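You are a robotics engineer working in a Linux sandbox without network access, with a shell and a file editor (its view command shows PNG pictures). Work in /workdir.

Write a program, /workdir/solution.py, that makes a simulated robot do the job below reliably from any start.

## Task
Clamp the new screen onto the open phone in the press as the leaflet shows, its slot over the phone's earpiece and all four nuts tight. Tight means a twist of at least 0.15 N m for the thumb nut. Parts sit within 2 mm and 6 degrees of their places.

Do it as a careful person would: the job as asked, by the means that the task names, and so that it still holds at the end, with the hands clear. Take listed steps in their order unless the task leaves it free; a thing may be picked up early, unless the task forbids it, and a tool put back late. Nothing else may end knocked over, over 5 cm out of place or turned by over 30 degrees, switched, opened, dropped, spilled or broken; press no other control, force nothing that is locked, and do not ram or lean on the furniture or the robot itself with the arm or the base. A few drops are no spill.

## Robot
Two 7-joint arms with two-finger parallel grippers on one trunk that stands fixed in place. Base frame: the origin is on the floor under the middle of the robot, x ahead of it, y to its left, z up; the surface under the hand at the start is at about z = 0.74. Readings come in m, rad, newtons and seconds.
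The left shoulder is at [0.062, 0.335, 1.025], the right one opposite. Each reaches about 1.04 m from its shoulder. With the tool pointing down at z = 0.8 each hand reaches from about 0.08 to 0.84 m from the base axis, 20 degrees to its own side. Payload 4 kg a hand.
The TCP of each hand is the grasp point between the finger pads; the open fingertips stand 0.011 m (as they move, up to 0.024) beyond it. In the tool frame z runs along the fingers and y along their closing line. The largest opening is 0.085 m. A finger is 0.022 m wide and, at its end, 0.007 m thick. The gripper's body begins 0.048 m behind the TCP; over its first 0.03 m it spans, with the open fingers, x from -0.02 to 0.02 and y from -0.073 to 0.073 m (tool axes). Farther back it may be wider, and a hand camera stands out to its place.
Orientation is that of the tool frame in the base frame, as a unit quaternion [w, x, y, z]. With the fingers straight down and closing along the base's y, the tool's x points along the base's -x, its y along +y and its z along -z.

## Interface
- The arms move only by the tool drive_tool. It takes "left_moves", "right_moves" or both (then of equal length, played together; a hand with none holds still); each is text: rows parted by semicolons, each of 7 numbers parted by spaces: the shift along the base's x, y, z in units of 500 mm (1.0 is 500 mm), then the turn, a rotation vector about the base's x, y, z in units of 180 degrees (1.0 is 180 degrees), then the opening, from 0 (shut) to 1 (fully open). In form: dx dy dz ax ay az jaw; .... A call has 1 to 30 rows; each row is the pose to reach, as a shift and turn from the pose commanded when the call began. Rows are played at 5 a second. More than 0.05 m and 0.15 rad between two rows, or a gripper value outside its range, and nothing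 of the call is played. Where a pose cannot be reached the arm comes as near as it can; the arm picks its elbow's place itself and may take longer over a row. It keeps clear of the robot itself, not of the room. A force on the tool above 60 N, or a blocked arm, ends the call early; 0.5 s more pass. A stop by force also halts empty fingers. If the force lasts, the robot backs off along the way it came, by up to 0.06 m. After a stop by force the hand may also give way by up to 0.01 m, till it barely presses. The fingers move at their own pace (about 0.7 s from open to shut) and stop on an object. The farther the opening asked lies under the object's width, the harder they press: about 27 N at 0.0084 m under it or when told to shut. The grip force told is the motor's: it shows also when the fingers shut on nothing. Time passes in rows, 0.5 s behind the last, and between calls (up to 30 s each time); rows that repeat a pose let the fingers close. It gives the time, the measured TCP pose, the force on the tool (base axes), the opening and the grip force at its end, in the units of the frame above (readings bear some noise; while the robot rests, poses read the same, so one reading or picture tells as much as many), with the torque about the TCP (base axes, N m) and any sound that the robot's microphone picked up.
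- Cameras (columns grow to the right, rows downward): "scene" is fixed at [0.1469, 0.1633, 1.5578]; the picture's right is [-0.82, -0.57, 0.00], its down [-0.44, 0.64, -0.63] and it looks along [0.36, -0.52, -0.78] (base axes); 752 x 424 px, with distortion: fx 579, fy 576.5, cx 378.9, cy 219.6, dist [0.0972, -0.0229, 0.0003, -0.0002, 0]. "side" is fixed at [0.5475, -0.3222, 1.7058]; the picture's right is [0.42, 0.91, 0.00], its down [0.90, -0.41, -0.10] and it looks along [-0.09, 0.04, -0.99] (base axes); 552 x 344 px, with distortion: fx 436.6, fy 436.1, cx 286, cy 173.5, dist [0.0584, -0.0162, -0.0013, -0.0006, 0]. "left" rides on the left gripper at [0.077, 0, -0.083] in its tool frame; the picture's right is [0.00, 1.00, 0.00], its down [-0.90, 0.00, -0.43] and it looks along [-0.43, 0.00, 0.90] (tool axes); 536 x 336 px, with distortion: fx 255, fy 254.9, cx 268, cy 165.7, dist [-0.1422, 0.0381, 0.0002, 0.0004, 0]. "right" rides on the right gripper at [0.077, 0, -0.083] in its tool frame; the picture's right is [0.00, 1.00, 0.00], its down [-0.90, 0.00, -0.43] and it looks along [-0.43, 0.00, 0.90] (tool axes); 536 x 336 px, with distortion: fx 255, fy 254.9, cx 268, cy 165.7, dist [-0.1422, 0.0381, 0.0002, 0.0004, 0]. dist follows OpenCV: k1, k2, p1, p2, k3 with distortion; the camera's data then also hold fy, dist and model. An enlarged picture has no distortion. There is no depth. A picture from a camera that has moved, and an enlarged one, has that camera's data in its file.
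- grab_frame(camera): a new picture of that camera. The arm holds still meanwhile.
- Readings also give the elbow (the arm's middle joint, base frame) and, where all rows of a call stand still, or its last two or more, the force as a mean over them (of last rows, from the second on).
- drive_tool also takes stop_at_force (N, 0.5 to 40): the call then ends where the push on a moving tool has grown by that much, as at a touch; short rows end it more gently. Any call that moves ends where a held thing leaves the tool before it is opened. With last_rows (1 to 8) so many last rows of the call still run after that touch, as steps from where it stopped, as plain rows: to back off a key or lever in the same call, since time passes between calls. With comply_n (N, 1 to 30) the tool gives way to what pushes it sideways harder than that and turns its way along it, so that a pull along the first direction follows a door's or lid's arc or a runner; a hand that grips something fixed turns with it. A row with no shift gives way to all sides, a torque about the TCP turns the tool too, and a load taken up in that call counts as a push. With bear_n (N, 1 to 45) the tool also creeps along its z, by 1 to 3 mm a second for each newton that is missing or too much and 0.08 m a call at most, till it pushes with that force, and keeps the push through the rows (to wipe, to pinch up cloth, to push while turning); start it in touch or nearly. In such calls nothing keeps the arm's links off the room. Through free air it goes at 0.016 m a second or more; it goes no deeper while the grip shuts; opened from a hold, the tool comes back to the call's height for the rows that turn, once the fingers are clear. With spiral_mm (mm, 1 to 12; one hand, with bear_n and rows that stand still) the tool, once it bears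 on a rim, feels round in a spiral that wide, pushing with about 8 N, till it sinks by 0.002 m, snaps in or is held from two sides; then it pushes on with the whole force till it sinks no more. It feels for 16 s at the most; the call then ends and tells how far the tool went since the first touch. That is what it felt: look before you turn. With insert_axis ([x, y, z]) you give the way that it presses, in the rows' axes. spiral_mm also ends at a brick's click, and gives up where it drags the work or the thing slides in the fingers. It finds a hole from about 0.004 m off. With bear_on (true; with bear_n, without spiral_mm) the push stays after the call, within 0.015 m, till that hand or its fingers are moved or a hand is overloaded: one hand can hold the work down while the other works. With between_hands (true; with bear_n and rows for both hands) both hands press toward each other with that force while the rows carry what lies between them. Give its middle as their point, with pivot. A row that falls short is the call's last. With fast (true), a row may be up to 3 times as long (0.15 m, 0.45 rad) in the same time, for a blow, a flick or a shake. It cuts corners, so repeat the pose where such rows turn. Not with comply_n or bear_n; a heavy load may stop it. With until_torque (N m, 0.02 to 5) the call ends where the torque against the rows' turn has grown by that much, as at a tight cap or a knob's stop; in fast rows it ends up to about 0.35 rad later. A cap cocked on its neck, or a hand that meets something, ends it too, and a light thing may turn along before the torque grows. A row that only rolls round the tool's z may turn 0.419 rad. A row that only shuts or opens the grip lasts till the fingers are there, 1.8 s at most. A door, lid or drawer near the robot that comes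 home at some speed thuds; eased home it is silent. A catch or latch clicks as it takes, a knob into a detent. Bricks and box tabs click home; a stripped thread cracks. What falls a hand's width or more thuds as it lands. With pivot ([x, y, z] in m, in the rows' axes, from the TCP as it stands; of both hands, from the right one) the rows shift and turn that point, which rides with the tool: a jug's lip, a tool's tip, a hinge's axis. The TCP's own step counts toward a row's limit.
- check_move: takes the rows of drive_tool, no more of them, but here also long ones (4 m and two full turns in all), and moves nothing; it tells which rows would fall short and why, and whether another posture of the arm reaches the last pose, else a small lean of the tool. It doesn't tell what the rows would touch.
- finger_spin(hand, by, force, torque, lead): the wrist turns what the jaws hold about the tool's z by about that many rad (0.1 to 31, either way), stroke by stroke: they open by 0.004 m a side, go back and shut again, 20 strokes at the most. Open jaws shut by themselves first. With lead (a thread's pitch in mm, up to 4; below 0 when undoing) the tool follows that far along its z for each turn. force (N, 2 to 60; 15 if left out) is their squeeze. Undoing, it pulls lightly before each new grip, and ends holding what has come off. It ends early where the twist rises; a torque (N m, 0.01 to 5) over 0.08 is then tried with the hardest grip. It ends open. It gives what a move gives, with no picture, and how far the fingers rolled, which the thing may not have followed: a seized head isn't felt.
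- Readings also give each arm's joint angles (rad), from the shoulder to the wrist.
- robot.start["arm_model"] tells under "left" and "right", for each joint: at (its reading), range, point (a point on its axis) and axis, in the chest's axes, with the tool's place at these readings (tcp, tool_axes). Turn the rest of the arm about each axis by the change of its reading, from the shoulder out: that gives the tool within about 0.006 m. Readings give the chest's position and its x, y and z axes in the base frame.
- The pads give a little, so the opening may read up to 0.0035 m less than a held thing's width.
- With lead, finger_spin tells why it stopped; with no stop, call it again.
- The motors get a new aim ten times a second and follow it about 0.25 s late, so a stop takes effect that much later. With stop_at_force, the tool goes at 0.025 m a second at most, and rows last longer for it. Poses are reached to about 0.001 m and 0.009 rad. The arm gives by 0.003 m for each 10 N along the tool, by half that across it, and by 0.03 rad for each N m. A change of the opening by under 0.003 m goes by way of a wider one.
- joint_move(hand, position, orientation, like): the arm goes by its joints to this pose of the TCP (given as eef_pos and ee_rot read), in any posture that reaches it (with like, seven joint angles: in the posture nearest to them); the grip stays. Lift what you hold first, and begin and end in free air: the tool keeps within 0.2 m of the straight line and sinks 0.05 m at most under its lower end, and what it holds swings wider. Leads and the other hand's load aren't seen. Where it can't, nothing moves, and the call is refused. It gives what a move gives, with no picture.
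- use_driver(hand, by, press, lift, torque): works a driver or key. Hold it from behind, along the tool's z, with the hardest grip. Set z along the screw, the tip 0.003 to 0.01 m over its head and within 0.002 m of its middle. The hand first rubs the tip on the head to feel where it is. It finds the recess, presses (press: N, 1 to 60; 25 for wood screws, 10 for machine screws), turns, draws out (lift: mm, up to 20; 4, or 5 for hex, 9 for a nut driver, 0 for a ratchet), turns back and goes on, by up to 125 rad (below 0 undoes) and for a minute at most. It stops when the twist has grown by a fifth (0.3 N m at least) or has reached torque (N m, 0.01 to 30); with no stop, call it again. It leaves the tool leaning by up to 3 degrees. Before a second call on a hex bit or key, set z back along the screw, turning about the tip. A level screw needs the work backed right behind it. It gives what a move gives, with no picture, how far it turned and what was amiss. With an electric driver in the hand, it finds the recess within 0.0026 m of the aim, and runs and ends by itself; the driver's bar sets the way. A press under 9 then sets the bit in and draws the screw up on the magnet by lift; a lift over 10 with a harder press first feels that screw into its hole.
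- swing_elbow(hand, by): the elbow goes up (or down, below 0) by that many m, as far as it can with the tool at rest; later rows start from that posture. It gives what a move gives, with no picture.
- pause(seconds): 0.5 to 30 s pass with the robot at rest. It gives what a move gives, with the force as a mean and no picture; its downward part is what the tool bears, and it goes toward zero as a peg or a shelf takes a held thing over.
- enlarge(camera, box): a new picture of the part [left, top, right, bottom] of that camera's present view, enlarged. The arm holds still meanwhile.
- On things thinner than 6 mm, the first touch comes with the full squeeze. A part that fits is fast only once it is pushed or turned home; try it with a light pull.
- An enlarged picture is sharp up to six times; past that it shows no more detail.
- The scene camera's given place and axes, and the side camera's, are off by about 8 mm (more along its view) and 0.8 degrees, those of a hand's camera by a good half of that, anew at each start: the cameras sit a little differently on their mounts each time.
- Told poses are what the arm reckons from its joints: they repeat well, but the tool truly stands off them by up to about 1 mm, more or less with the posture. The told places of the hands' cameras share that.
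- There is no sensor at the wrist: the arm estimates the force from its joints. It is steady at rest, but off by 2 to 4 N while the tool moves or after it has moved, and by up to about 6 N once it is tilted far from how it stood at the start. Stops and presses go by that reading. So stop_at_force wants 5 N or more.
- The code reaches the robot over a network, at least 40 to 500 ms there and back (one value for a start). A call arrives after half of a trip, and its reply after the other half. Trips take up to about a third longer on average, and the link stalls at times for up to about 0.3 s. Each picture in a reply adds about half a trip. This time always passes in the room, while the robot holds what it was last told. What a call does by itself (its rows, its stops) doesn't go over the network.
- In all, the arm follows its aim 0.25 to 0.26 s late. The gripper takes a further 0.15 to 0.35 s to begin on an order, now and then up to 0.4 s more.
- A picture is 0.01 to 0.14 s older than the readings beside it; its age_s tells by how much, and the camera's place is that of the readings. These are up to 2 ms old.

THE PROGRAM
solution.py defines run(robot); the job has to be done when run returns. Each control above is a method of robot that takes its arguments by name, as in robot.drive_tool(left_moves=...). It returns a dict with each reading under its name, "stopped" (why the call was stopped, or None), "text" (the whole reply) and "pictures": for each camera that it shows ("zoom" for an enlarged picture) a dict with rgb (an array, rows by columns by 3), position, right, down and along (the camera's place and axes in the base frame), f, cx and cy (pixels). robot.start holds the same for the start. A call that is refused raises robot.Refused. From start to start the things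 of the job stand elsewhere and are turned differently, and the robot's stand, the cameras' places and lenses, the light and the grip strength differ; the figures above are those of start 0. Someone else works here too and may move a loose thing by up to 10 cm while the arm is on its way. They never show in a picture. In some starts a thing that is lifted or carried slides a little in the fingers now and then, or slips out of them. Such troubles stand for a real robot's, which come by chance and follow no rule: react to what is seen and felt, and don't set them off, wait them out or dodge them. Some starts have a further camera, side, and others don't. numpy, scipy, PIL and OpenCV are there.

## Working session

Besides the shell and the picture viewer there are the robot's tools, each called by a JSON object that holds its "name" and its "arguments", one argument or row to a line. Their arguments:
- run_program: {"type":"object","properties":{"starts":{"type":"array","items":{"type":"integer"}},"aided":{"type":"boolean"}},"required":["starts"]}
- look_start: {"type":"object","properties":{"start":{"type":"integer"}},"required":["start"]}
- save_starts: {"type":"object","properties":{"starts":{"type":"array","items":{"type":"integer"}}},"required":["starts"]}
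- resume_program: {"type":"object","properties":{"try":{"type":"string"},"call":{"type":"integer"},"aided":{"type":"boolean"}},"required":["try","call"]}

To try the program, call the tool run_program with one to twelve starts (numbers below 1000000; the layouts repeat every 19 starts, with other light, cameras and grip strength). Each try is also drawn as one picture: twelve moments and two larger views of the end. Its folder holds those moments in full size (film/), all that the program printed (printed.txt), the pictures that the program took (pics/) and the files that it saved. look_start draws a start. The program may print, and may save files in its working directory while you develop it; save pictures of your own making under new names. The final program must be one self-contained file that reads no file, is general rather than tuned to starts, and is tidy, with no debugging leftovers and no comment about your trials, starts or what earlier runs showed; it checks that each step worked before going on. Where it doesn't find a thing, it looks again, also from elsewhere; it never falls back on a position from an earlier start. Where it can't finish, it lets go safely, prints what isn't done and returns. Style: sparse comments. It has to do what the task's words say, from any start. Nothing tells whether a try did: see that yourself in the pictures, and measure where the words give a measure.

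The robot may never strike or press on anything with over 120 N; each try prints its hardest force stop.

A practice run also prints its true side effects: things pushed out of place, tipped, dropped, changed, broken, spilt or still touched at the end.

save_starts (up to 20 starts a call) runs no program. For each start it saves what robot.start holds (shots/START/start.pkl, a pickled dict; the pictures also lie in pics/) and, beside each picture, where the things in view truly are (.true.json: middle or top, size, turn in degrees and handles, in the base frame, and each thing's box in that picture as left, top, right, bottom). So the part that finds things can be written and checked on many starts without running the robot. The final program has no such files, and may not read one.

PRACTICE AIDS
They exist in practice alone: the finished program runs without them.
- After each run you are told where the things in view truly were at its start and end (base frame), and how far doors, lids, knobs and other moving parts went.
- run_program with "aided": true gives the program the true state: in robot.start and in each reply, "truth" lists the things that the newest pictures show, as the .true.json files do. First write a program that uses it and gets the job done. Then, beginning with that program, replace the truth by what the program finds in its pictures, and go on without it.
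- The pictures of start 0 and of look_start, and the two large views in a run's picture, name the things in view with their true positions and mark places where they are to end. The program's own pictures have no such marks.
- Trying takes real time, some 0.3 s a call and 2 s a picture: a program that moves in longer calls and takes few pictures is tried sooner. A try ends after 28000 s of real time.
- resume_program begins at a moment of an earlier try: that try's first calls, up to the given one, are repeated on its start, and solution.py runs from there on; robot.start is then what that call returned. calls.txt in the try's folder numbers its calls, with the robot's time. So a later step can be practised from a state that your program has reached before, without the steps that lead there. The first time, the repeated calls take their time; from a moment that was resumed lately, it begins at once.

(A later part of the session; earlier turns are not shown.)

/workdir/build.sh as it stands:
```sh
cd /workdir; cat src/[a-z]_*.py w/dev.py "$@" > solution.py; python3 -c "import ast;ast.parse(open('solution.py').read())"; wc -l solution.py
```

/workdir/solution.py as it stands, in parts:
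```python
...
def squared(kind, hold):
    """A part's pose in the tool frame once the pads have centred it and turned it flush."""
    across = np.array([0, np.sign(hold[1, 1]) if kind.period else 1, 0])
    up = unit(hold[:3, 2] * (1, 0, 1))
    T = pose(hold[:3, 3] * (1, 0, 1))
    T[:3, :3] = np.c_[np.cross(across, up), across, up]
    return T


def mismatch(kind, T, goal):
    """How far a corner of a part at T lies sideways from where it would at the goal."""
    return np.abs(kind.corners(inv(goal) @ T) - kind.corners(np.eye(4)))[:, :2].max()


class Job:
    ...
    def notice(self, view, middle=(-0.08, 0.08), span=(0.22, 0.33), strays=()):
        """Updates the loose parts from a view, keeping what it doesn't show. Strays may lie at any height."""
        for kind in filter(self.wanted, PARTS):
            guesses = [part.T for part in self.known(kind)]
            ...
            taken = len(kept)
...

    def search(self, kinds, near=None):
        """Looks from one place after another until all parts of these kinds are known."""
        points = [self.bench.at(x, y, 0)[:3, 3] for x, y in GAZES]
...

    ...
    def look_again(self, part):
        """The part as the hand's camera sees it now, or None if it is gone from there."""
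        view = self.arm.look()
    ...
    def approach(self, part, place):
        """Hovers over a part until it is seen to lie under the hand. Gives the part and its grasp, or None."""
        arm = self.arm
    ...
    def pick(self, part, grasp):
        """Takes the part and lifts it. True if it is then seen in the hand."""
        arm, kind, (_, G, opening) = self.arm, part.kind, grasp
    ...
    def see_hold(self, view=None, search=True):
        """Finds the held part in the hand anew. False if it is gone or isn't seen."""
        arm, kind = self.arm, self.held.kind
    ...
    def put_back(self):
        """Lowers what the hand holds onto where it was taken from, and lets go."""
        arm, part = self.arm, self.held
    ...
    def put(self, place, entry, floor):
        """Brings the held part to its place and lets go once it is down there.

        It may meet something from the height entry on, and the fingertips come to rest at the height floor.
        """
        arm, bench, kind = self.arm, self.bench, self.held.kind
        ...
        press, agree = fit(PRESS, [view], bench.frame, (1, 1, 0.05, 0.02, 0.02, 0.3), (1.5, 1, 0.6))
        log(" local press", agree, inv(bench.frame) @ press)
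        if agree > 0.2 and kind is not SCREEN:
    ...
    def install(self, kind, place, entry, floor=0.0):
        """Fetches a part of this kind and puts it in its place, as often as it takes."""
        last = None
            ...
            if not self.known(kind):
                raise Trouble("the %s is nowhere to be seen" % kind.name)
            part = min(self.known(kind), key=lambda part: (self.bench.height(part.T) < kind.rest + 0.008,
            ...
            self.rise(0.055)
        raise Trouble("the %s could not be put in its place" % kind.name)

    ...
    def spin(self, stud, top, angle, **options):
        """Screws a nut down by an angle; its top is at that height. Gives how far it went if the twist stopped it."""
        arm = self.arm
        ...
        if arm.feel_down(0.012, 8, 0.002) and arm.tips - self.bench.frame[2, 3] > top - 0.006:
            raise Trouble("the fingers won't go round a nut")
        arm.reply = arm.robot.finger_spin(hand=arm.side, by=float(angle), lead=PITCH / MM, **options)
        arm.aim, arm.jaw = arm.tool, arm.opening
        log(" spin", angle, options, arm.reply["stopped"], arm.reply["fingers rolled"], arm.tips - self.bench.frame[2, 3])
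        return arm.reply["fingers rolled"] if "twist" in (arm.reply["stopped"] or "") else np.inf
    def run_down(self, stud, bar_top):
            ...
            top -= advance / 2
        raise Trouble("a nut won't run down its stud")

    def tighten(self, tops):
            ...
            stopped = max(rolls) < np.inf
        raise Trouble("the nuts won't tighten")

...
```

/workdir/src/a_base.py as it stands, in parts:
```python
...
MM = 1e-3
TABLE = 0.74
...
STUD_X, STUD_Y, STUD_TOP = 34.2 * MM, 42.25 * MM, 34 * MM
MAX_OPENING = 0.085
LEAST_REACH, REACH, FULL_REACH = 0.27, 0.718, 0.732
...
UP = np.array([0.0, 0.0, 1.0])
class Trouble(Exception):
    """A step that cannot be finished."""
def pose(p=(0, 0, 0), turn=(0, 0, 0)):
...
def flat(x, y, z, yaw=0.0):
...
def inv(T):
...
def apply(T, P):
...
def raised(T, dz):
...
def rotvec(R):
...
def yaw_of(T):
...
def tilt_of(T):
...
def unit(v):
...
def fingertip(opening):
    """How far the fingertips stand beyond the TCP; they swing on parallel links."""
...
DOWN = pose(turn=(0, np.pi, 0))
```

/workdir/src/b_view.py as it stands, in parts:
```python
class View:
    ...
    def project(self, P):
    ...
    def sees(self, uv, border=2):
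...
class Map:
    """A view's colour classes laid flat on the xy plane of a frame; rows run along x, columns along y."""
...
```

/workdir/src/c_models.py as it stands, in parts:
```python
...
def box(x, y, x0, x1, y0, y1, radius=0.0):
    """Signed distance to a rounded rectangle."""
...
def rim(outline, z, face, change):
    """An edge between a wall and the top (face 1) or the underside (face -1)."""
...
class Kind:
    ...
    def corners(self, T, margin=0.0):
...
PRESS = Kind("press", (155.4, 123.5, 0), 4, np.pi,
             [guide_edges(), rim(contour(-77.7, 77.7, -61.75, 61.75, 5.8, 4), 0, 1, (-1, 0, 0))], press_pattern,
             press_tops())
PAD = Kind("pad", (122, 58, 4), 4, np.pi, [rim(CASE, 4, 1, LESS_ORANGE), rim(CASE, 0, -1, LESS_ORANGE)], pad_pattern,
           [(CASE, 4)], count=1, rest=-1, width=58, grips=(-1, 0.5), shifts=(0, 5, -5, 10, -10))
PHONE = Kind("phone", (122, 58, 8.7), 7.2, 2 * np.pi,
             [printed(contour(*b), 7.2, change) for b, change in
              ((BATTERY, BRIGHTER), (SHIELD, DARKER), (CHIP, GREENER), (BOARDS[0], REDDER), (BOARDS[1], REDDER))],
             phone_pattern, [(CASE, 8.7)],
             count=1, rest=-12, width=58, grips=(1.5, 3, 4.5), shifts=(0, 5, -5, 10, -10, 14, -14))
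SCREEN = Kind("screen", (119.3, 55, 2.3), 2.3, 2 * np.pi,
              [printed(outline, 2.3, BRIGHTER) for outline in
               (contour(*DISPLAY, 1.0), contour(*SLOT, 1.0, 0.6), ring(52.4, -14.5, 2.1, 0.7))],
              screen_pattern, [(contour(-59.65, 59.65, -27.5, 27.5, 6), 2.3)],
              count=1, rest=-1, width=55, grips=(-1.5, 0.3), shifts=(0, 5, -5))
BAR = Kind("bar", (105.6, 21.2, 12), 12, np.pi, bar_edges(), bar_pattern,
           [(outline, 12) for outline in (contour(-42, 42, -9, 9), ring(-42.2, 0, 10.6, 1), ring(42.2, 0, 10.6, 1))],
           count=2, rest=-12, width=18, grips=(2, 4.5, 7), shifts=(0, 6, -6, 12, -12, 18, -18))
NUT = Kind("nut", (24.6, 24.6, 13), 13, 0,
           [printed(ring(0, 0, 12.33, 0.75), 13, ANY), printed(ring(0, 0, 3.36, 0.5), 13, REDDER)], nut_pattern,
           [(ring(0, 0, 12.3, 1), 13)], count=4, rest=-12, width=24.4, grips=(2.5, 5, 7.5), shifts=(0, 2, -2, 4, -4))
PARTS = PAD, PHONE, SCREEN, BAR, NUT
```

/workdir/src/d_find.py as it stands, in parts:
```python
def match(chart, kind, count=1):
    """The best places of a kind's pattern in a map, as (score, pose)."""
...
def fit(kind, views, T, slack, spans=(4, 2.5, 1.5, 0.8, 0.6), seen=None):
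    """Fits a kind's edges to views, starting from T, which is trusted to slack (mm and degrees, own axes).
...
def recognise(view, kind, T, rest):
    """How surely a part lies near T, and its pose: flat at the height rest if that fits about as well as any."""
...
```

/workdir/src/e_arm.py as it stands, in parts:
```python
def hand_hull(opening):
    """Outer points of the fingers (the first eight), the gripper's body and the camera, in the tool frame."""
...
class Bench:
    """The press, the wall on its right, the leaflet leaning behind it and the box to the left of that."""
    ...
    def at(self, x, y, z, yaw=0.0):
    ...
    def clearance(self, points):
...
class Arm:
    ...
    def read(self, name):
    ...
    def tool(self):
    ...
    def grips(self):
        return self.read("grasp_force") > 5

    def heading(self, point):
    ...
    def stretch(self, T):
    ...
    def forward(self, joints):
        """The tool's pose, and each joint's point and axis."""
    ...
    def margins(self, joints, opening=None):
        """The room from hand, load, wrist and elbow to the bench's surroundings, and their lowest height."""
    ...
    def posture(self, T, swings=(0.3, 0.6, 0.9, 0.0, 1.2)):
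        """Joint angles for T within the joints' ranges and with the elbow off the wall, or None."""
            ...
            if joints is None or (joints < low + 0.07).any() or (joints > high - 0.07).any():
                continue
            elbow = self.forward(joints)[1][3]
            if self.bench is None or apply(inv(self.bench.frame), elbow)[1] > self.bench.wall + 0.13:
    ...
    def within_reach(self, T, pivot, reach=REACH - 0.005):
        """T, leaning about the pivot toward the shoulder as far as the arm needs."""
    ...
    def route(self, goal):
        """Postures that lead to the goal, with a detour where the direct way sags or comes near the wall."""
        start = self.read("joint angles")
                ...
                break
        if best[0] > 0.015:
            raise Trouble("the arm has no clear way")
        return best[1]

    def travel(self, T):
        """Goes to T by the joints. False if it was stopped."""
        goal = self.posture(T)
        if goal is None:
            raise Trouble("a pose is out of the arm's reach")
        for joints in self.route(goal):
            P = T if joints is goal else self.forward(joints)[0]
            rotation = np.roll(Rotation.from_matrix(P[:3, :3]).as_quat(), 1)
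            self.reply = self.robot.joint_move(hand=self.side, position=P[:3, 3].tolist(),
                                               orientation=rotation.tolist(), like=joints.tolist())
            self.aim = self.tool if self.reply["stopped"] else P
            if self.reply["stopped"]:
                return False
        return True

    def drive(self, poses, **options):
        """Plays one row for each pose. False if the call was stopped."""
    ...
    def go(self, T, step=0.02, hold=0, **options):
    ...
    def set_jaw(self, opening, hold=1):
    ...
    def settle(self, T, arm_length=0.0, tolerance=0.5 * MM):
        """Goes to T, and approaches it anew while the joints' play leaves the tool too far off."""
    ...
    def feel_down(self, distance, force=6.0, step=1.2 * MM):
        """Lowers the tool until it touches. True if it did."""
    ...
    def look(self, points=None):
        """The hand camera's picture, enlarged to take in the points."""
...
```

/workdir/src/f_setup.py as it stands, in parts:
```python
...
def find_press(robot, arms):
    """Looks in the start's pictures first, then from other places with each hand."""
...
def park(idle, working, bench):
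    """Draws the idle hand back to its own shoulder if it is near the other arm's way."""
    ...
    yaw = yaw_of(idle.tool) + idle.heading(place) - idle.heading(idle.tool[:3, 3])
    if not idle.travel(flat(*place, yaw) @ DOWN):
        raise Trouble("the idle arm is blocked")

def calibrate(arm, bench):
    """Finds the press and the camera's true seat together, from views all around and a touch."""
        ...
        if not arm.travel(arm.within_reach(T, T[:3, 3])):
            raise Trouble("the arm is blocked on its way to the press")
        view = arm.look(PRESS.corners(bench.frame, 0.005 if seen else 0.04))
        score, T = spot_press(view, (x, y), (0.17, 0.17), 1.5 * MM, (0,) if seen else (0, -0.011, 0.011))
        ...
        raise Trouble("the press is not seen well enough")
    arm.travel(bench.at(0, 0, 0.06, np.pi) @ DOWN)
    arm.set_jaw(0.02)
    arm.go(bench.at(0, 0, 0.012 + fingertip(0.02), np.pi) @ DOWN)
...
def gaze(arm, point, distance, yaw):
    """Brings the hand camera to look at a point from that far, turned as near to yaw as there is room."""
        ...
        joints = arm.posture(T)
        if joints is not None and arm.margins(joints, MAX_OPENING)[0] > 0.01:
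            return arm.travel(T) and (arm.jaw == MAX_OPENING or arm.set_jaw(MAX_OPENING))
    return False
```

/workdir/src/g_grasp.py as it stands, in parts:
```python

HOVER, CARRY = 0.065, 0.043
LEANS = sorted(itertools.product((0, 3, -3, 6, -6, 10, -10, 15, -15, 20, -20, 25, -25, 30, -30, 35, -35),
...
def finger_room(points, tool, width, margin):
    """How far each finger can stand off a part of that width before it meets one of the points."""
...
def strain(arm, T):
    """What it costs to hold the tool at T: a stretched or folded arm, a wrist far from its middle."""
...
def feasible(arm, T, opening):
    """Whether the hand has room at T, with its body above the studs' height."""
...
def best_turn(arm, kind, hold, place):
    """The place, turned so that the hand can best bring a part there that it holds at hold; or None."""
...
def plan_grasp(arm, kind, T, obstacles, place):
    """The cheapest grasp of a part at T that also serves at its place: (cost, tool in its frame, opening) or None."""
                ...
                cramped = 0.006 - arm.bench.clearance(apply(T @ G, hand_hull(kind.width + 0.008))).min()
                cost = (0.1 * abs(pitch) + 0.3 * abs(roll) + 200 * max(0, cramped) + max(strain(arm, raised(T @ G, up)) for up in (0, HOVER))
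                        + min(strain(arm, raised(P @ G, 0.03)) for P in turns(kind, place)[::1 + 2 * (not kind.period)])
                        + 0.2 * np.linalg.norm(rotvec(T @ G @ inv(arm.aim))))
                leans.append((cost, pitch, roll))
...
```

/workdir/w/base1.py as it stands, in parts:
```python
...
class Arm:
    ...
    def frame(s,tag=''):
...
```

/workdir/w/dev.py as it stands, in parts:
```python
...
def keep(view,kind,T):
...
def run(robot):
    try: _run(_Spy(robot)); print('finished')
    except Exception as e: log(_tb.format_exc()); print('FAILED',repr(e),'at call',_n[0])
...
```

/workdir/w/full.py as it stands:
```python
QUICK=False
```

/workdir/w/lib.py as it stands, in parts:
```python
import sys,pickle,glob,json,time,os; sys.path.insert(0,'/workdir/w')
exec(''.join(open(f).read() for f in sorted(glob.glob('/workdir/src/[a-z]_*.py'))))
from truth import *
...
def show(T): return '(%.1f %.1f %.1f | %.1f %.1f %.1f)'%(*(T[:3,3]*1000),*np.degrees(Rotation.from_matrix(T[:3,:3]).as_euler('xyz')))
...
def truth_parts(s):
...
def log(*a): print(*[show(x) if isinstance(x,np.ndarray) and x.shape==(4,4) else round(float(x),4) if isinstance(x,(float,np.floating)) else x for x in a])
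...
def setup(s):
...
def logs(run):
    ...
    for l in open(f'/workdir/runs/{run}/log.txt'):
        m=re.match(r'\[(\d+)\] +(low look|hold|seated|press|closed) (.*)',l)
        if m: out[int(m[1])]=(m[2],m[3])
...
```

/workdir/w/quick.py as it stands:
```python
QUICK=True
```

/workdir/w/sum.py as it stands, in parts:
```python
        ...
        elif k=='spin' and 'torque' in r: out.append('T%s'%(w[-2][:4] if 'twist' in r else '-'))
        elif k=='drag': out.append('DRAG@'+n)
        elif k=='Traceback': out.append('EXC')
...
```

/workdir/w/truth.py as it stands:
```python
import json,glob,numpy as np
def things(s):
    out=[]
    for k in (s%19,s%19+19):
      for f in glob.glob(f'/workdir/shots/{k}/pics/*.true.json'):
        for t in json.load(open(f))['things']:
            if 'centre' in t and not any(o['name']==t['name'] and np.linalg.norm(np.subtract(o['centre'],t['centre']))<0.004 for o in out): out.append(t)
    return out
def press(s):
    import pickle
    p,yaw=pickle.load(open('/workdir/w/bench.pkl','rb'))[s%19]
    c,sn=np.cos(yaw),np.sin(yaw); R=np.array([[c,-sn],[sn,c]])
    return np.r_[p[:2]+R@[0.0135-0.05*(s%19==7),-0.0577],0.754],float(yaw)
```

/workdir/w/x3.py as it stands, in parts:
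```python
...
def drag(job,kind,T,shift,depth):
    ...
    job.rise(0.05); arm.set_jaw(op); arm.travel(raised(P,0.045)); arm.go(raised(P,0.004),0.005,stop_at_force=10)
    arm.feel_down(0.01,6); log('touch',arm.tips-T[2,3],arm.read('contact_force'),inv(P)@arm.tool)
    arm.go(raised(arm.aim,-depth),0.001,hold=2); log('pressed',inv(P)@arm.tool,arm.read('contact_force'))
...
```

```bash
cd /workdir && python3 - <<'E'
import re
p='src/e_arm.py'; s=open(p).read()
s=s.replace('''        if best[0] > 0.015:
            raise Trouble("the arm has no clear way")
        return best[1]

    def travel(self, T):
        """Goes to T by the joints. False if it was stopped."""
        goal = self.posture(T)
        if goal is None:
            raise Trouble("a pose is out of the arm's reach")
        for joints in self.route(goal):
            P = T if joints is goal else self.forward(joints)[0]
            rotation = np.roll(Rotation.from_matrix(P[:3, :3]).as_quat(), 1)
            self.reply = self.robot.joint_move(hand=self.side, position=P[:3, 3].tolist(),
                                               orientation=rotation.tolist(), like=joints.tolist())
            self.aim = self.tool if self.reply["stopped"] else P
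            if self.reply["stopped"]:
                return False
        return True
''','''        return best[1] if best[0] < 0.015 else []

    def travel(self, T):
        """Goes to T by the joints. False if there is no clear way or the arm was stopped."""
        goal = self.posture(T)
        route = [] if goal is None else self.route(goal)
        for joints in route:
            P = T if joints is goal else self.forward(joints)[0]
            rotation = np.roll(Rotation.from_matrix(P[:3, :3]).as_quat(), 1)
            try:
                self.reply = self.robot.joint_move(hand=self.side, position=P[:3, 3].tolist(),
                                                   orientation=rotation.tolist(), like=joints.tolist())
            except self.robot.Refused:
                log(" REFUSED", _tb.format_exc()[-300:])
                return False
            self.aim = self.tool if self.reply["stopped"] else P
            if self.reply["stopped"]:
                log(" STOPPED", self.reply["stopped"])
                return False
        log(" NOWAY", goal, T) if not route else None
        return bool(route)
''')
s=s.replace('''"""Postures that lead to the goal, with a detour where the direct way sags or comes near the wall."""''','''"""Postures that lead to the goal, if any; with a detour where the direct way sags or nears the wall."""''')
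open(p,'w').write(s)

p='src/f_setup.py'; s=open(p).read()
s=s.replace('''            raise Trouble("the arm is blocked on its way to the press")
''','''            continue
''')
s=s.replace('''    arm.travel(bench.at(0, 0, 0.06, np.pi) @ DOWN)
''','''    if not arm.travel(bench.at(0, 0, 0.06, np.pi) @ DOWN):
        raise Trouble("the arm has no way to the press")
''')
s=s.replace('''    if not idle.travel(flat(*place, yaw) @ DOWN):
        raise Trouble("the idle arm is blocked")''','''    if not any(idle.travel(flat(*place, yaw + turn) @ DOWN) for turn in (0, 1, -1)) and room < 0.2:
        raise Trouble("the idle arm can't get out of the way")''')
s=s.replace('''        if joints is not None and arm.margins(joints, MAX_OPENING)[0] > 0.01:
            return arm.travel(T) and (arm.jaw == MAX_OPENING or arm.set_jaw(MAX_OPENING))
''','''        if joints is not None and arm.margins(joints, MAX_OPENING)[0] > 0.01 and arm.travel(T):
            return arm.jaw == MAX_OPENING or arm.set_jaw(MAX_OPENING)
''')
open(p,'w').write(s)

p='src/g_grasp.py'; s=open(p).read()
s=s.replace("HOVER, CARRY = 0.065, 0.043","HOVER, CARRY = 0.065, 0.045")
s=s.replace('''                cost = (0.1 * abs(pitch) + 0.3 * abs(roll) + 200 * max(0, cramped) + max(strain(arm, raised(T @ G, up)) for up in (0, HOVER))
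''','''                cost = (0.1 * abs(pitch) + 0.3 * abs(roll) + 200 * max(0, cramped)
                        + max(strain(arm, raised(T @ G, up)) for up in (0, HOVER))
''')
s+='''

def plan_push(arm, kind, T, obstacles, place):
    """A push with shut fingers after which a part can be gripped: (cost, tool at its start, shift) or None."""
    options = []
    for length in (0.025, 0.05):
        for side, slant, flip in itertools.product(range(4), (0, 0.55, -0.55), (0, np.pi)):
            half = kind.size[side % 2] / 2
            edge = T @ flat(0, 0, 0, side * np.pi / 2) @ pose((-half, 0, 0))
            along, aside = length * np.cos(slant), length * np.sin(slant)
            shift = edge[:3, :3] @ (along + 0.004, aside, 0)
            tips = edge @ flat(-0.015, 0, max(0.001, kind.size[2] - 0.005), flip)
            start = arm.within_reach(raised(tips @ DOWN, fingertip(0) + HOVER), tips[:3, 3] + HOVER * UP)
            start = raised(start, tips[2, 3] - apply(start, hand_hull(0)[:4])[:, 2].min())
            way = [pose(shift * t) @ start for t in (0, 0.5, 1)]
            # The pushed side follows the fingers while the far side trails.
            turn = -np.arctan2(aside, 2 * half) * (half > 0.02)
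            after = edge @ flat(along, aside, 0, turn) @ inv(edge) @ T
            x, y, _ = apply(inv(after), obstacles).T
            overlap = -box(x, y, *np.outer(kind.size[:2] / 2, (-1, 1)).ravel(), kind.size[1] / 2.1).min()
            if (overlap < 2 * MM and arm.bench.clearance(kind.corners(after)).min() > 0.003
                    and min(finger_room(obstacles, P, 0, 2 * MM).min() for P in way) > MM
                    and all(feasible(arm, P, MM) for P in way + [raised(start, HOVER)])):
                grasp = plan_grasp(arm, kind, after, obstacles, place)
                options += [(grasp[0] + strain(arm, start), start, shift)] if grasp else []
        if options:
            return min(options, key=lambda option: option[0])
    return None
'''
open(p,'w').write(s)
E
cat > src/h_job.py <<'E'


PHONE_LEVEL, SCREEN_LEVEL, RIM_LEVEL, BAR_LEVEL, NUT_LEVEL = np.array([4, 11, 12.6, 13.1, 31]) * MM
GAZES = [(0.0, -0.04), (0.0, 0.16), (-0.12, 0.16), (-0.12, -0.04),
         (-0.06, -0.12), (-0.17, 0.06), (-0.06, 0.28), (0.04, 0.06), (-0.06, 0.06)]
SQUEEZE, PITCH, TWIST = 8.5 * MM, 1 * MM, 0.22


class Part:
    def __init__(self, kind, T, view):
        self.kind, self.T, self.view = kind, T, view

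    def distance(self, T):
        return np.linalg.norm((self.T - T)[:2, 3])

    def coincides(self, other, view):
        """Whether both lie at one place, or on one line of sight."""
        a, b = (apply(part.T, (0, 0, self.kind.face)) - view.T[:3, 3] for part in (self, other))
        return min(self.distance(other.T), np.linalg.norm(a * b[2] / a[2] - b)) < 0.8 * self.kind.width


def levelled(T):
    return T if tilt_of(T) > np.radians(3) else flat(*T[:3, 3], yaw_of(T))


def squared(kind, hold):
    """A part's pose in the tool frame once the pads have centred it and turned it flush."""
    across = np.array([0, np.sign(hold[1, 1]) if kind.period else 1, 0])
    up = unit(hold[:3, 2] * (1, 0, 1))
    T = pose(hold[:3, 3] * (1, 0, 1))
    T[:3, :3] = np.c_[np.cross(across, up), across, up]
    return T


def mismatch(kind, T, goal):
    """How far a corner of a part at T lies sideways from where it would at the goal."""
    return np.abs(kind.corners(inv(goal) @ T) - kind.corners(np.eye(4)))[:, :2].max()


class Job:
    def __init__(self, arm, bench):
        self.arm, self.bench = arm, bench
        self.loose, self.fitted, self.missed = [], [], []
        self.held = self.hold = None

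    def wanted(self, kind):
        return kind.count - sum(part.kind is kind for part in self.fitted)

    def known(self, kind):
        return [part for part in self.loose if part.kind is kind]

    def misses(self, part):
        """How often a part of this kind was fetched from there in vain."""
        return sum(other.kind is part.kind and part.distance(other.T) < 0.012 for other in self.missed)

    def lacks(self, kind):
        return sum(self.misses(part) < 2 for part in self.known(kind)) < self.wanted(kind)

    def notice(self, view, middle=(-0.08, 0.08), span=(0.22, 0.33), strays=()):
        """Updates the loose parts from a view, keeping what it doesn't show. Strays may lie at any height."""
        for kind in filter(self.wanted, PARTS):
            guesses = [part.T for part in self.known(kind)]
            for level in (-0.012, 0.0, 0.013, 0.025) if kind in strays else (kind.rest,):
                chart = Map(view, raised(self.bench.frame, level + kind.face), np.subtract(middle, span),
                            np.add(middle, span), 1.5 * MM)
                guesses += [T for score, T in match(chart, kind, kind.count + 2) if score > 0.35]
            rest = self.bench.frame[2, 3] + kind.rest
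            rated = sorted((recognise(view, kind, T, rest) for T in guesses), key=lambda found: -found[0])
            seen = [Part(kind, T, view) for sure, T in rated if sure > 0.42 and self.bench.clearance(T[:3, 3]) > -0.01]
            fitted, kept = [part for part in self.fitted if part.kind is kind], []
            for part in seen + self.known(kind):
                if not any(part.coincides(other, view) for other in fitted + kept):
                    kept.append(part)
            if len(kept) > self.wanted(kind):
                kept = [part for part in kept if part in seen or not view.sees(view.project(kind.corners(part.T))).all()]
            self.loose = [part for part in self.loose if part.kind is not kind] + kept
            log("  notice", kind.name, len(kept), [round(float(sure), 2) for sure, T in rated if sure][:6], *[inv(self.bench.frame) @ p.T for p in kept if p.view is view])

    def search(self, kinds, near=None):
        """Looks from one place after another until all parts of these kinds are known."""
        points = [self.bench.at(x, y, 0)[:3, 3] for x, y in GAZES]
        self.rise(0.07)
        for turn, point in itertools.product((0, 0.7), ([] if near is None else [near]) + points):
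            missing = list(filter(self.lacks, kinds))
            if not missing:
                break
            if gaze(self.arm, point, 0.29 - 0.1 * turn, yaw_of(self.bench.frame) + np.pi + turn):
                self.notice(self.arm.look(), strays=missing if turn or near is not None else ())

    def obstacles(self, but=None):
        tops = [apply(part.T, part.kind.tops) for part in self.loose + self.fitted if part is not but]
        return np.vstack([apply(self.bench.frame, PRESS.tops)] + tops)

    @property
    def ceiling(self):
        """The height over the plate at which things are carried."""
        return self.obstacles()[:, 2].max() - self.bench.frame[2, 3] + CARRY - STUD_TOP

    def rise(self, height=0.0):
        """Lifts the fingertips and their load to that height over the plate, and to the ceiling at least."""
        lack = self.bench.frame[2, 3] + max(height, self.ceiling) - self.arm.lowest
        return lack < 0.001 or self.arm.go(raised(self.arm.aim, lack), 0.01)

    def hover(self, T):
        """Brings the hand over T at the ceiling's height."""
        hull = np.vstack([hand_hull(self.arm.opening), self.arm.load])
        over = raised(T, self.bench.frame[2, 3] + self.ceiling - apply(T, hull)[:, 2].min())
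        self.rise()
        return self.arm.travel(self.arm.within_reach(over, over[:3, 3], FULL_REACH - 0.0005))

    def plan(self, part, place):
        return plan_grasp(self.arm, part.kind, levelled(part.T), self.obstacles(part), place)

    def look_again(self, part):
        """The part as the hand's camera sees it now, or None if it is gone from there."""
        view = self.arm.look()
        self.notice(view, apply(inv(self.bench.frame), part.T[:3, 3])[:2], (0.17, 0.17))
        seen = [other for other in self.known(part.kind) if other.view is view]
        return min(seen, key=lambda other: other.distance(part.T), default=None)

    def forget(self, part):
        self.loose = [other for other in self.loose if other is not part]

    def approach(self, part, place):
        """Hovers over a part until it is seen to lie under the hand. Gives the part and its grasp, or None."""
        arm = self.arm
        grasp = self.plan(part, place)
        for _ in range(4):
            self.rise()
            there = grasp and arm.set_jaw(grasp[2]) and arm.travel(raised(levelled(part.T) @ grasp[1], HOVER))
            if not there:
                there = gaze(arm, part.T[:3, 3], 0.18, yaw_of(self.bench.frame) + np.pi)
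            found = self.look_again(part) if there else None
            self.forget(part)
            if found is None:
                return None
            part, grasp = found, self.plan(found, place)
            log(" grasp", grasp and grasp[0], grasp and grasp[1], grasp and grasp[2])
            if grasp is None:
                self.make_room(part, place)
                return None
            change = inv(arm.aim) @ raised(levelled(part.T) @ grasp[1], HOVER)
            if np.linalg.norm(change[:3, 3]) < 0.025 and np.linalg.norm(rotvec(change)) < 0.3:
                return part, grasp
        return None

    def make_room(self, part, place):
        """Pushes a part that can't be gripped where it lies."""
        arm = self.arm
        push = plan_push(arm, part.kind, levelled(part.T), self.obstacles(part), place)
        log(" push", push and push[0], push and inv(self.bench.frame) @ push[1], push and push[2])
        if push is None:
            return
        _, start, shift = push
        arm.set_jaw(0.001)
        if arm.travel(raised(start, HOVER)) and arm.go(raised(start, 0.012), 0.005, stop_at_force=8):
            arm.settle(arm.aim)
            if not arm.feel_down(0.012, 7):
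                arm.go(pose(shift) @ start, 0.002, stop_at_force=12)
                arm.go(pose(-0.003 * unit(shift)) @ arm.aim)
        self.forget(part)

    def pick(self, part, grasp):
        """Takes the part and lifts it. True if it is then seen in the hand."""
        arm, kind, (_, G, opening) = self.arm, part.kind, grasp
        target = levelled(part.T) @ G
        above = kind.size[2] + 0.005 - apply(G, hand_hull(kind.width)[:4])[:, 2].min()
        arm.jaw = opening
        if not (arm.go(raised(target, HOVER)) and arm.go(raised(target, above), 0.005, stop_at_force=10)):
            return False
        view = arm.look(kind.corners(part.T, 0.008))
        T, agree = fit(kind, [view], part.T, (3, 3, 2, 1, 1, 3))
        log(" low look", agree, inv(self.bench.frame) @ T)
        keep(view, kind, T)
        self.forget(part)
        if agree < 0.5 or part.distance(T) > 0.004:
            return False
        part.T = levelled(T) if kind.period else flat(*T[:3, 3], yaw_of(part.T))
        arm.settle(raised(part.T @ G, above - 0.002), 0.02)
        if arm.feel_down(above - 0.002, 7):
            log(" touched", arm.tips - part.T[2, 3])
            if arm.tips > part.T[2, 3] + max(0.75 * kind.size[2] - 0.001, 0.001):
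                return False
            arm.go(raised(arm.aim, fingertip(kind.width) - fingertip(opening) + 0.0003))
        arm.set_jaw(kind.width - SQUEEZE, 2)
        log(" closed", arm.opening, arm.read("grasp_force"), inv(arm.tool) @ part.T)
        self.held, self.hold = part, squared(kind, inv(arm.tool) @ part.T)
        if abs(arm.opening - kind.width + 0.001) > 0.0035 or not self.see_hold(search=False):
            self.let_go(opening)
            return False
        start, height = arm.aim, max(0.012, self.bench.frame[2, 3] + self.ceiling - arm.lowest)
        arm.drive([raised(start, up) for up in np.r_[np.arange(0.002, 0.011, 0.002), np.linspace(0.01, height, 8)[1:]]])
        return self.see_hold()

    def let_go(self, opening=None):
        self.arm.set_jaw(opening or self.held.kind.width + 0.007, 2)
        self.held, self.arm.load = None, np.zeros((0, 3))

    def see_hold(self, view=None, search=True):
        """Finds the held part in the hand anew. False if it is gone or isn't seen."""
        arm, kind = self.arm, self.held.kind
        if not arm.grips:
            log(" lost")
            return False
        view = view or arm.look(kind.corners(arm.tool @ self.hold, 0.012))
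        slides = itertools.product((0, 0.13, -0.13, 0.28, -0.28), (0, 6), (0, 6, -6, 13, -13)) if search else [(0, 0, 0)]
        best = 0.0, None
        for tip, drop, slide in slides:
            guess = view.tool @ self.hold @ pose((slide * MM, 0, -drop * MM), (0, tip, 0))
            best = max(best, fit(kind, [view], guess, (4, 1, 1.5, 0.5, 2, 1.5))[::-1], key=lambda found: found[0])
            if best[0] > 0.7:
                break
        log(" hold", best[0], best[0] and inv(view.tool) @ best[1], best[0] and inv(view.tool @ self.hold) @ best[1])
        keep(view, kind, best[1] if best[0] else view.tool @ self.hold)
        if best[0] > 0.45:
            self.hold = inv(view.tool) @ best[1]
            arm.load = kind.corners(self.hold)
        return best[0] > 0.45

    def put_back(self):
        """Lowers what the hand holds onto where it was taken from, and lets go."""
        arm, part = self.arm, self.held
        if arm.grips:
            level = part.T @ inv(self.hold)
            self.hover(level if feasible(arm, level, arm.opening) else pose(level[:3, 3], rotvec(arm.aim)))
        if arm.grips:
            arm.feel_down(arm.lowest - TABLE + 0.002, 7, 0.003)
        self.let_go()

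    def put(self, place, entry, floor):
        """Brings the held part to its place and lets go once it is down there.

        It may meet something from the height entry on, and the fingertips come to rest at the height floor.
        """
        arm, bench, kind = self.arm, self.bench, self.held.kind
        place = best_turn(arm, kind, self.hold, place)
        if place is None or not self.hover(place @ inv(self.hold)) or not arm.grips:
            return False
        view = arm.look(np.vstack([PRESS.corners(bench.frame), kind.corners(arm.tool @ self.hold)]))
        press, agree = fit(PRESS, [view], bench.frame, (1, 1, 0.05, 0.02, 0.02, 0.3), (1.5, 1, 0.6))
        log(" local press", agree, inv(bench.frame) @ press)
        if agree > 0.2 and kind is not SCREEN:
            place = press @ inv(bench.frame) @ place
        posts = apply(bench.frame, PRESS.tops[PRESS.tops[:, 2] > 0.001])
        over, fresh, tries = entry + 0.003 - bench.height(place), True, 0
        while tries < 5 and self.see_hold(view):
            target, view = place @ inv(self.hold), None
            cramped = kind is not NUT and finger_room(posts, target, kind.width, 0).min() < 0.003
            if cramped or tilt_of(inv(arm.aim) @ target) > 0.5:
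                return False
            tries += 0.5
            if fresh or mismatch(kind, arm.tool @ self.hold, place) > (0.6 + 0.2 * tries) * MM:
                arm.go(raised(target, max(over, arm.aim[2, 3] - target[2, 3])))
                arm.go(raised(target, over), 0.005, stop_at_force=10)
                arm.settle(raised(target, over), kind.size[0] / 2)
                fresh = False
                continue
            arm.feel_down(arm.aim[2, 3] - target[2, 3] + 0.003, 7)
            gap = min((arm.tool @ self.hold - place)[2, 3], arm.tips - bench.frame[2, 3] - floor)
            log(" down", arm.reply["stopped"] is not None, (arm.tool @ self.hold - place)[2, 3], arm.tips - bench.frame[2, 3], inv(place) @ arm.tool @ self.hold, arm.read("contact_force"))
            if gap < 1.6 * MM and arm.grips:
                if kind is SCREEN:
                    # The phone's rim deflects the fingertips while the screen still hangs above it.
                    arm.settle(raised(target, (arm.aim - target)[2, 3] + 0.0008), kind.size[0] / 2)
                    log(" recentred", inv(place) @ arm.tool @ self.hold)
                else:
                    arm.go(raised(arm.aim, 0.0002))
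                self.let_go()
                return True
            arm.go(raised(arm.aim, target[2, 3] + over - arm.aim[2, 3]), 0.005)
            fresh = True
        return False

    def confirm(self, kind, place):
        """The part, if it is seen at its place; the screen may still ride on the phone's rim."""
        arm, slack = self.arm, (4 if kind is SCREEN else 1.5) * MM
        for turn in (None, 0.0, 1.2):
            self.rise(0.055)
            if turn is None and np.linalg.norm((arm.tool - place)[:2, 3]) > 0.03:
                continue
            if turn is not None and not gaze(arm, place[:3, 3], 0.17, yaw_of(self.bench.frame) + np.pi + turn):
                continue
            view = arm.look(kind.corners(place, 0.01))
            T, agree = fit(kind, [view], place, (2, 2, 1.5, 0.5, 1, 2))
            off = inv(place) @ T
            log(" seated", agree, off)
            keep(view, kind, T)
            if agree > 0.4 and np.abs(off[:2, 3]).max() < slack and abs(off[2, 3]) < max(slack, 2 * MM) and tilt_of(off) < 0.04:
                return Part(kind, T, view)
        return None

    def install(self, kind, place, entry, floor=0.0):
        """Fetches a part of this kind and puts it in its place, as often as it takes."""
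        last = None
        for _ in range(10):
            log("install", kind.name, self.arm.reply["t"])
            if last is not None or not self.known(kind):
                self.search([kind], last)
            if not self.known(kind):
                raise Trouble("the %s is nowhere to be seen" % kind.name)
            part = min(self.known(kind), key=lambda p: (self.misses(p) // 2, self.bench.height(p.T) < kind.rest + 0.008,
                                                        (self.plan(p, place) or [np.inf])[0]))
            last = part.T[:3, 3]
            found = self.approach(part, place)
            placed = found and self.pick(*found) and self.put(place, entry, floor)
            let_go = placed or self.held is not None and not self.arm.grips
            if let_go:
                last = self.arm.tool[:3, 3] * (1, 1, 0) + TABLE * UP
            else:
                self.missed.append(part)
            if self.held is not None:
                self.put_back()
            part = let_go and self.confirm(kind, place)
            if part:
                self.fitted.append(part)
                return part
            self.rise(0.055)
        raise Trouble("the %s could not be put in its place" % kind.name)

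    def stand_over(self, x, y, height, yaw, opening):
        """Hovers over a point of the press, leaning only if it must. Gives the pose with the fingertips there."""
        T = self.bench.at(x, y, height + fingertip(opening), yaw) @ DOWN
        T = pose(T[:3, 3], rotvec(self.arm.within_reach(raised(T, 0.005), T[:3, 3], FULL_REACH - 0.001)))
        self.rise()
        self.arm.set_jaw(opening)
        if not (self.hover(T) or self.rise(0.09) and self.hover(T)):
            raise Trouble("the arm has no way to the press")
        return T

    def probe(self, x, y, expected, opening=0.012):
        """The height over the plate of what the fingertips feel at a point."""
        arm = self.arm
        T = self.stand_over(x, y, expected, np.pi, opening)
        if not arm.go(raised(T, 0.003), 0.005, stop_at_force=6) or arm.feel_down(0.01, 6, 0.8 * MM):
            return arm.tips - self.bench.frame[2, 3]
        return -np.inf

    def seat(self, screen, place):
        """Slides the screen with the fingertips until it is felt to lie down inside the phone's rim."""
        arm, top = self.arm, SCREEN_LEVEL + SCREEN.size[2]
        for radius in np.array([0, 1.5, 2.5, 1.5, 3, 0]) * MM:
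            height = self.probe(0, 0, top + 0.001, 0.022)
            log(" screen top", height)
            if abs(height - top) < 0.55 * MM:
                return
            if screen is None or not 0 < height - top < 0.004:
                break
            pressed, error = raised(arm.aim, -0.0025), (place - screen.T)[:3, 3] * (1, 1, 0)
            centred = pose(pressed[:3, 3] + error) @ flat(0, 0, 0, yaw_of(inv(screen.T) @ place)) @ pose(turn=rotvec(pressed))
            circles = [flat(radius * np.cos(a), radius * np.sin(a), 0) @ centred for a in np.linspace(0, 4 * np.pi, 20)]
            log(" drag", error, radius)
            arm.go(pressed, MM)
            arm.go(pose(unit(error) * MM) @ centred, MM, hold=2)
            if radius:
                arm.drive(circles + [centred] * 2)
            screen = self.confirm(SCREEN, place)
        raise Trouble("the screen won't lie down in the phone")

    def spin(self, stud, top, angle, **options):
        """Screws a nut down by an angle; its top is at that height. Gives how far it went if the twist stopped it."""
        arm = self.arm
        yaw = arm.heading(self.bench.at(*stud, 0)[:3, 3]) - yaw_of(self.bench.frame) + np.pi + 1.1
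        T = self.stand_over(*stud, top, yaw, NUT.width + 0.008)
        for _ in range(3):
            arm.settle(raised(T, 0.003))
            if not arm.feel_down(0.013, 8, 0.002) or arm.tips - self.bench.frame[2, 3] < top - 0.006:
                break
            arm.go(raised(arm.aim, 0.008))
        else:
            raise Trouble("the fingers won't go round a nut")
        arm.reply = arm.robot.finger_spin(hand=arm.side, by=float(angle), lead=PITCH / MM, **options)
        arm.aim, arm.jaw = arm.tool, arm.opening
        log(" spin", angle, options, arm.reply["stopped"], arm.reply["fingers rolled"], arm.tips - self.bench.frame[2, 3])
        return arm.reply["fingers rolled"] if "twist" in (arm.reply["stopped"] or "") else np.inf

    def run_down(self, stud, bar_top):
        """Screws a nut down till it almost meets the bar, which so stays level. Gives its top's height."""
        top = NUT_LEVEL + NUT.size[2]
        for turn in range(8):
            top = self.probe(*stud, top)
            log(" nut top", top, self.arm.reply["t"])
            gap = top - NUT.size[2] - bar_top
            if gap < 0.7 * MM or turn > 1 and top > NUT_LEVEL + NUT.size[2] - 0.5 * MM:
                break
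            advance = min(2.4 * PITCH, gap - 0.3 * MM)
            self.spin(stud, top, advance / PITCH * 2 * np.pi)
            top -= advance / 2
        return top

    def fasten(self, stud, bar_top):
        """Sets a nut on a stud and runs it down, anew if it doesn't take the thread. Gives its top's height."""
        for _ in range(3):
            nut = self.install(NUT, self.bench.at(*stud, NUT_LEVEL), STUD_TOP)
            top = self.run_down(stud, bar_top) if not QUICK else bar_top + NUT.size[2]
            if abs(top - NUT.size[2] - bar_top) < MM:
                nut.T = self.bench.at(*stud, top - NUT.size[2]) if not QUICK else nut.T
                return top
            if bar_top + NUT.size[2] < top < NUT_LEVEL + NUT.size[2] - MM:
                break
            self.fitted.remove(nut)
            self.loose.append(nut)
        raise Trouble("a nut won't run down its stud")

    def tighten(self, tops):
        """Goes round the nuts until a whole round finds them all tight already."""
        stopped = False
        for _ in range(8):
            rolls = [self.spin(stud, top, 2.5, torque=TWIST) for stud, top in tops.items()]
            if stopped and max(rolls) < 0.6:
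                return
            stopped = max(rolls) < np.inf
        raise Trouble("the nuts won't tighten")

    def do(self, steps):
        """Works through the leaflet, striking each step off the list once it is checked."""
        bench = self.bench
        self.search(PARTS)
        self.install(PAD, bench.at(0, 0, 0), GUIDE_TOP)
        steps.pop(0)
        phone = self.install(PHONE, bench.at(0, 0, PHONE_LEVEL), GUIDE_TOP)
        steps.pop(0)
        place = flat(*phone.T[:2, 3], bench.frame[2, 3] + SCREEN_LEVEL, yaw_of(phone.T))
        self.seat(self.install(SCREEN, place, RIM_LEVEL + 0.0025, RIM_LEVEL), place)
        steps.pop(0)
        bar_tops = {}
        for x in (STUD_X, -STUD_X):
            self.install(BAR, bench.at(x, 0, BAR_LEVEL, np.pi / 2), STUD_TOP, BAR_LEVEL)
            bar_tops[x] = self.probe(x, 0, BAR_LEVEL + BAR.size[2])
            log("bar top", bar_tops[x])
            if abs(bar_tops[x] - BAR_LEVEL - BAR.size[2]) > 1.5 * MM:
                raise Trouble("a bar doesn't lie on the screen")
        steps.pop(0)
        x, y = max(itertools.product((STUD_X, -STUD_X), (STUD_Y, -STUD_Y)),
                   key=lambda stud: self.arm.stretch(bench.at(*stud, 0) @ DOWN))
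        tops = {stud: self.fasten(stud, bar_tops[stud[0]]) for stud in ((x, y), (-x, -y), (x, -y), (-x, y))}
        steps.pop(0)
        self.tighten(tops) if not QUICK else None
        steps.pop(0)

    def leave(self):
        """Sets down whatever the hand holds and takes it clear."""
        if self.held is not None:
            self.put_back()
        self.rise(0.08)
        gaze(self.arm, self.bench.at(-0.06, 0, 0)[:3, 3], 0.3, yaw_of(self.bench.frame) + np.pi)


def run(robot):
    steps = ["pad into the press", "phone onto the pad", "screen into the phone", "bars onto the studs",
             "nuts onto the studs", "nuts tightened"]
    job = None
    try:
        arms = [Arm(robot, side) for side in ("left", "right")]
        bench = Bench(find_press(robot, arms))
        arm, idle = sorted(arms, key=lambda a: np.linalg.norm(a.shoulder - bench.at(0, 0.02, 0)[:3, 3]))
        park(idle, arm, bench)
        arm.bench = bench
        job = Job(arm, bench)
        calibrate(arm, bench)
        job.do(steps)
    except (Trouble, robot.Refused) as trouble:
        log(_tb.format_exc())
        print("Stopped: %s." % trouble)
    try:
        if job is not None:
            job.leave()
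    except robot.Refused as refusal:
        print("The hand could not be taken clear: %s." % refusal)
    print("Not done: %s." % ", ".join(steps) if steps else "The screen is clamped.")
E
sed -i 's/^STUD_X, STUD_Y, STUD_TOP = .*/&\nGUIDE_TOP = 8.55 * MM/' src/a_base.py
cat > w/t10.py <<'E'
exec(open('/workdir/w/lib.py').read())
arm,b=setup(11)
P=truth_parts(11); fitted=[apply(b.at(STUD_X,0,BAR_LEVEL,np.pi/2),BAR.tops)]
place=b.at(-STUD_X,0,BAR_LEVEL,np.pi/2)
base=[apply(b.frame,PRESS.tops)]+fitted
for T in (b.at(0.0326,0.0805,-0.012,np.radians(175)), b.at(0.0,0.0735,-0.012,0), b.at(-0.0893,0.0,-0.012,np.pi/2), b.at(0.05,0.074,-0.012,0),b.at(-0.03,0.076,-0.012,0.03)):
    t=time.time(); g=plan_grasp(arm,BAR,T,np.vstack(base),place); p=plan_push(arm,BAR,T,np.vstack(base),place)
    log(inv(b.frame)@T,g and g[0],'push',p and p[0],p and inv(b.frame)@p[1],p and p[2]*1000,time.time()-t)
place=b.at(0,0,PHONE_LEVEL)
for T in (b.at(0.0,0.093,-0.012,0), b.at(-0.11,0.0,-0.012,np.pi/2),b.at(0.04,0.095,-0.012,np.pi)):
    t=time.time(); g=plan_grasp(arm,PHONE,T,base[0],place); p=plan_push(arm,PHONE,T,base[0],place)
    log(inv(b.frame)@T,g and g[0],'push',p and p[0],p and inv(b.frame)@p[1],p and p[2]*1000,time.time()-t)
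E
python3 w/t10.py
```

```text
(32.6 80.5 -12.0 | 0.0 0.0 175.0) None push 3.7054 (100.1 74.6 19.2 | 180.0 0.0 -5.0) [-24.08  15.22   0.  ] 0.7043
(0.0 73.5 -12.0 | 0.0 0.0 0.0) None push 8.8935 (-67.8 73.5 19.2 | 180.0 0.0 -0.0) [25.31 13.07  0.  ] 0.2214
(-89.3 0.0 -12.0 | 0.0 0.0 90.0) None push 9.0507 (-89.3 67.8 19.2 | 180.0 0.0 90.0) [-13.07 -25.31   0.  ] 0.5673
(50.0 74.0 -12.0 | 0.0 0.0 0.0) None push None None None 0.1156
(-30.0 76.0 -12.0 | 0.0 0.0 1.7) None push 6.0105 (-97.8 74.0 19.2 | 180.0 0.0 1.7) [24.91 13.82  0.  ] 0.3728
(0.0 93.0 -12.0 | 0.0 0.0 0.0) None push 4.0829 (76.0 93.0 15.9 | 180.0 0.0 -0.0) [-46.63  26.13   0.  ] 1.2665
(-110.0 0.0 -12.0 | 0.0 0.0 90.0) None push 3.6066 (-110.0 -76.0 15.9 | -180.0 0.0 -90.0) [-26.13  46.63   0.  ] 0.9944
(40.0 95.0 -12.0 | 0.0 0.0 180.0) None push None None None 0.1339
```

```bash
cd /workdir && python3 - <<'E'
p='src/g_grasp.py'; s=open(p).read()
s=s.replace("for length in (0.025, 0.05):","for length in (0.025, 0.05, 0.012):")
open(p,'w').write(s)
p='src/h_job.py'; s=open(p).read()
s=s.replace('''            if grasp is None:
                self.make_room''','''            if grasp is None or grasp[0] > 3 and self.misses(part) == 2:
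                self.make_room''')
open(p,'w').write(s)
E
cat > w/final.py <<'E'
import re,glob,ast
s=''.join(open(f).read() for f in sorted(glob.glob('/workdir/src/[a-z]_*.py')))
s=re.sub(r'(?m)^ *(log|keep)\(.*\n','',s)
s=re.sub(r' if not QUICK else .*','',s)
ast.parse(s); assert 'QUICK' not in s and '_tb' not in s
open('/workdir/solution.py','w').write(s); L=s.split('\n'); print(len(L),'lines; long:',[i+1 for i,l in enumerate(L) if len(l)>120])
E
python3 w/final.py; python3 -m pyflakes solution.py 2>&1 | head; sed -i "s/_run(_Spy(robot)); print('finished')/_run(_Spy(robot))/" w/dev.py
python3 - <<'E'
p='/workdir/w/sum.py'; s=open(p).read()
s=s.replace("""        elif k=='drag':""","""        elif k in('push','NOWAY','REFUSED','STOPPED'): out.append(k.upper()+'@'+n)
        elif k=='screen': out.append('top%.1f'%(float(w[1])*1000))
        elif k=='recentred': out.append('r(%s)'%' '.join(r.strip(' (').split()[:2]))
        elif k=='drag':""")
open(p,'w').write(s)
E
sh build.sh w/full.py
```

```text
1332 lines; long: [187, 290, 406, 743, 755, 959, 1082, 1157, 1216]
python3.13: No module named pyflakes
1381 solution.py
```

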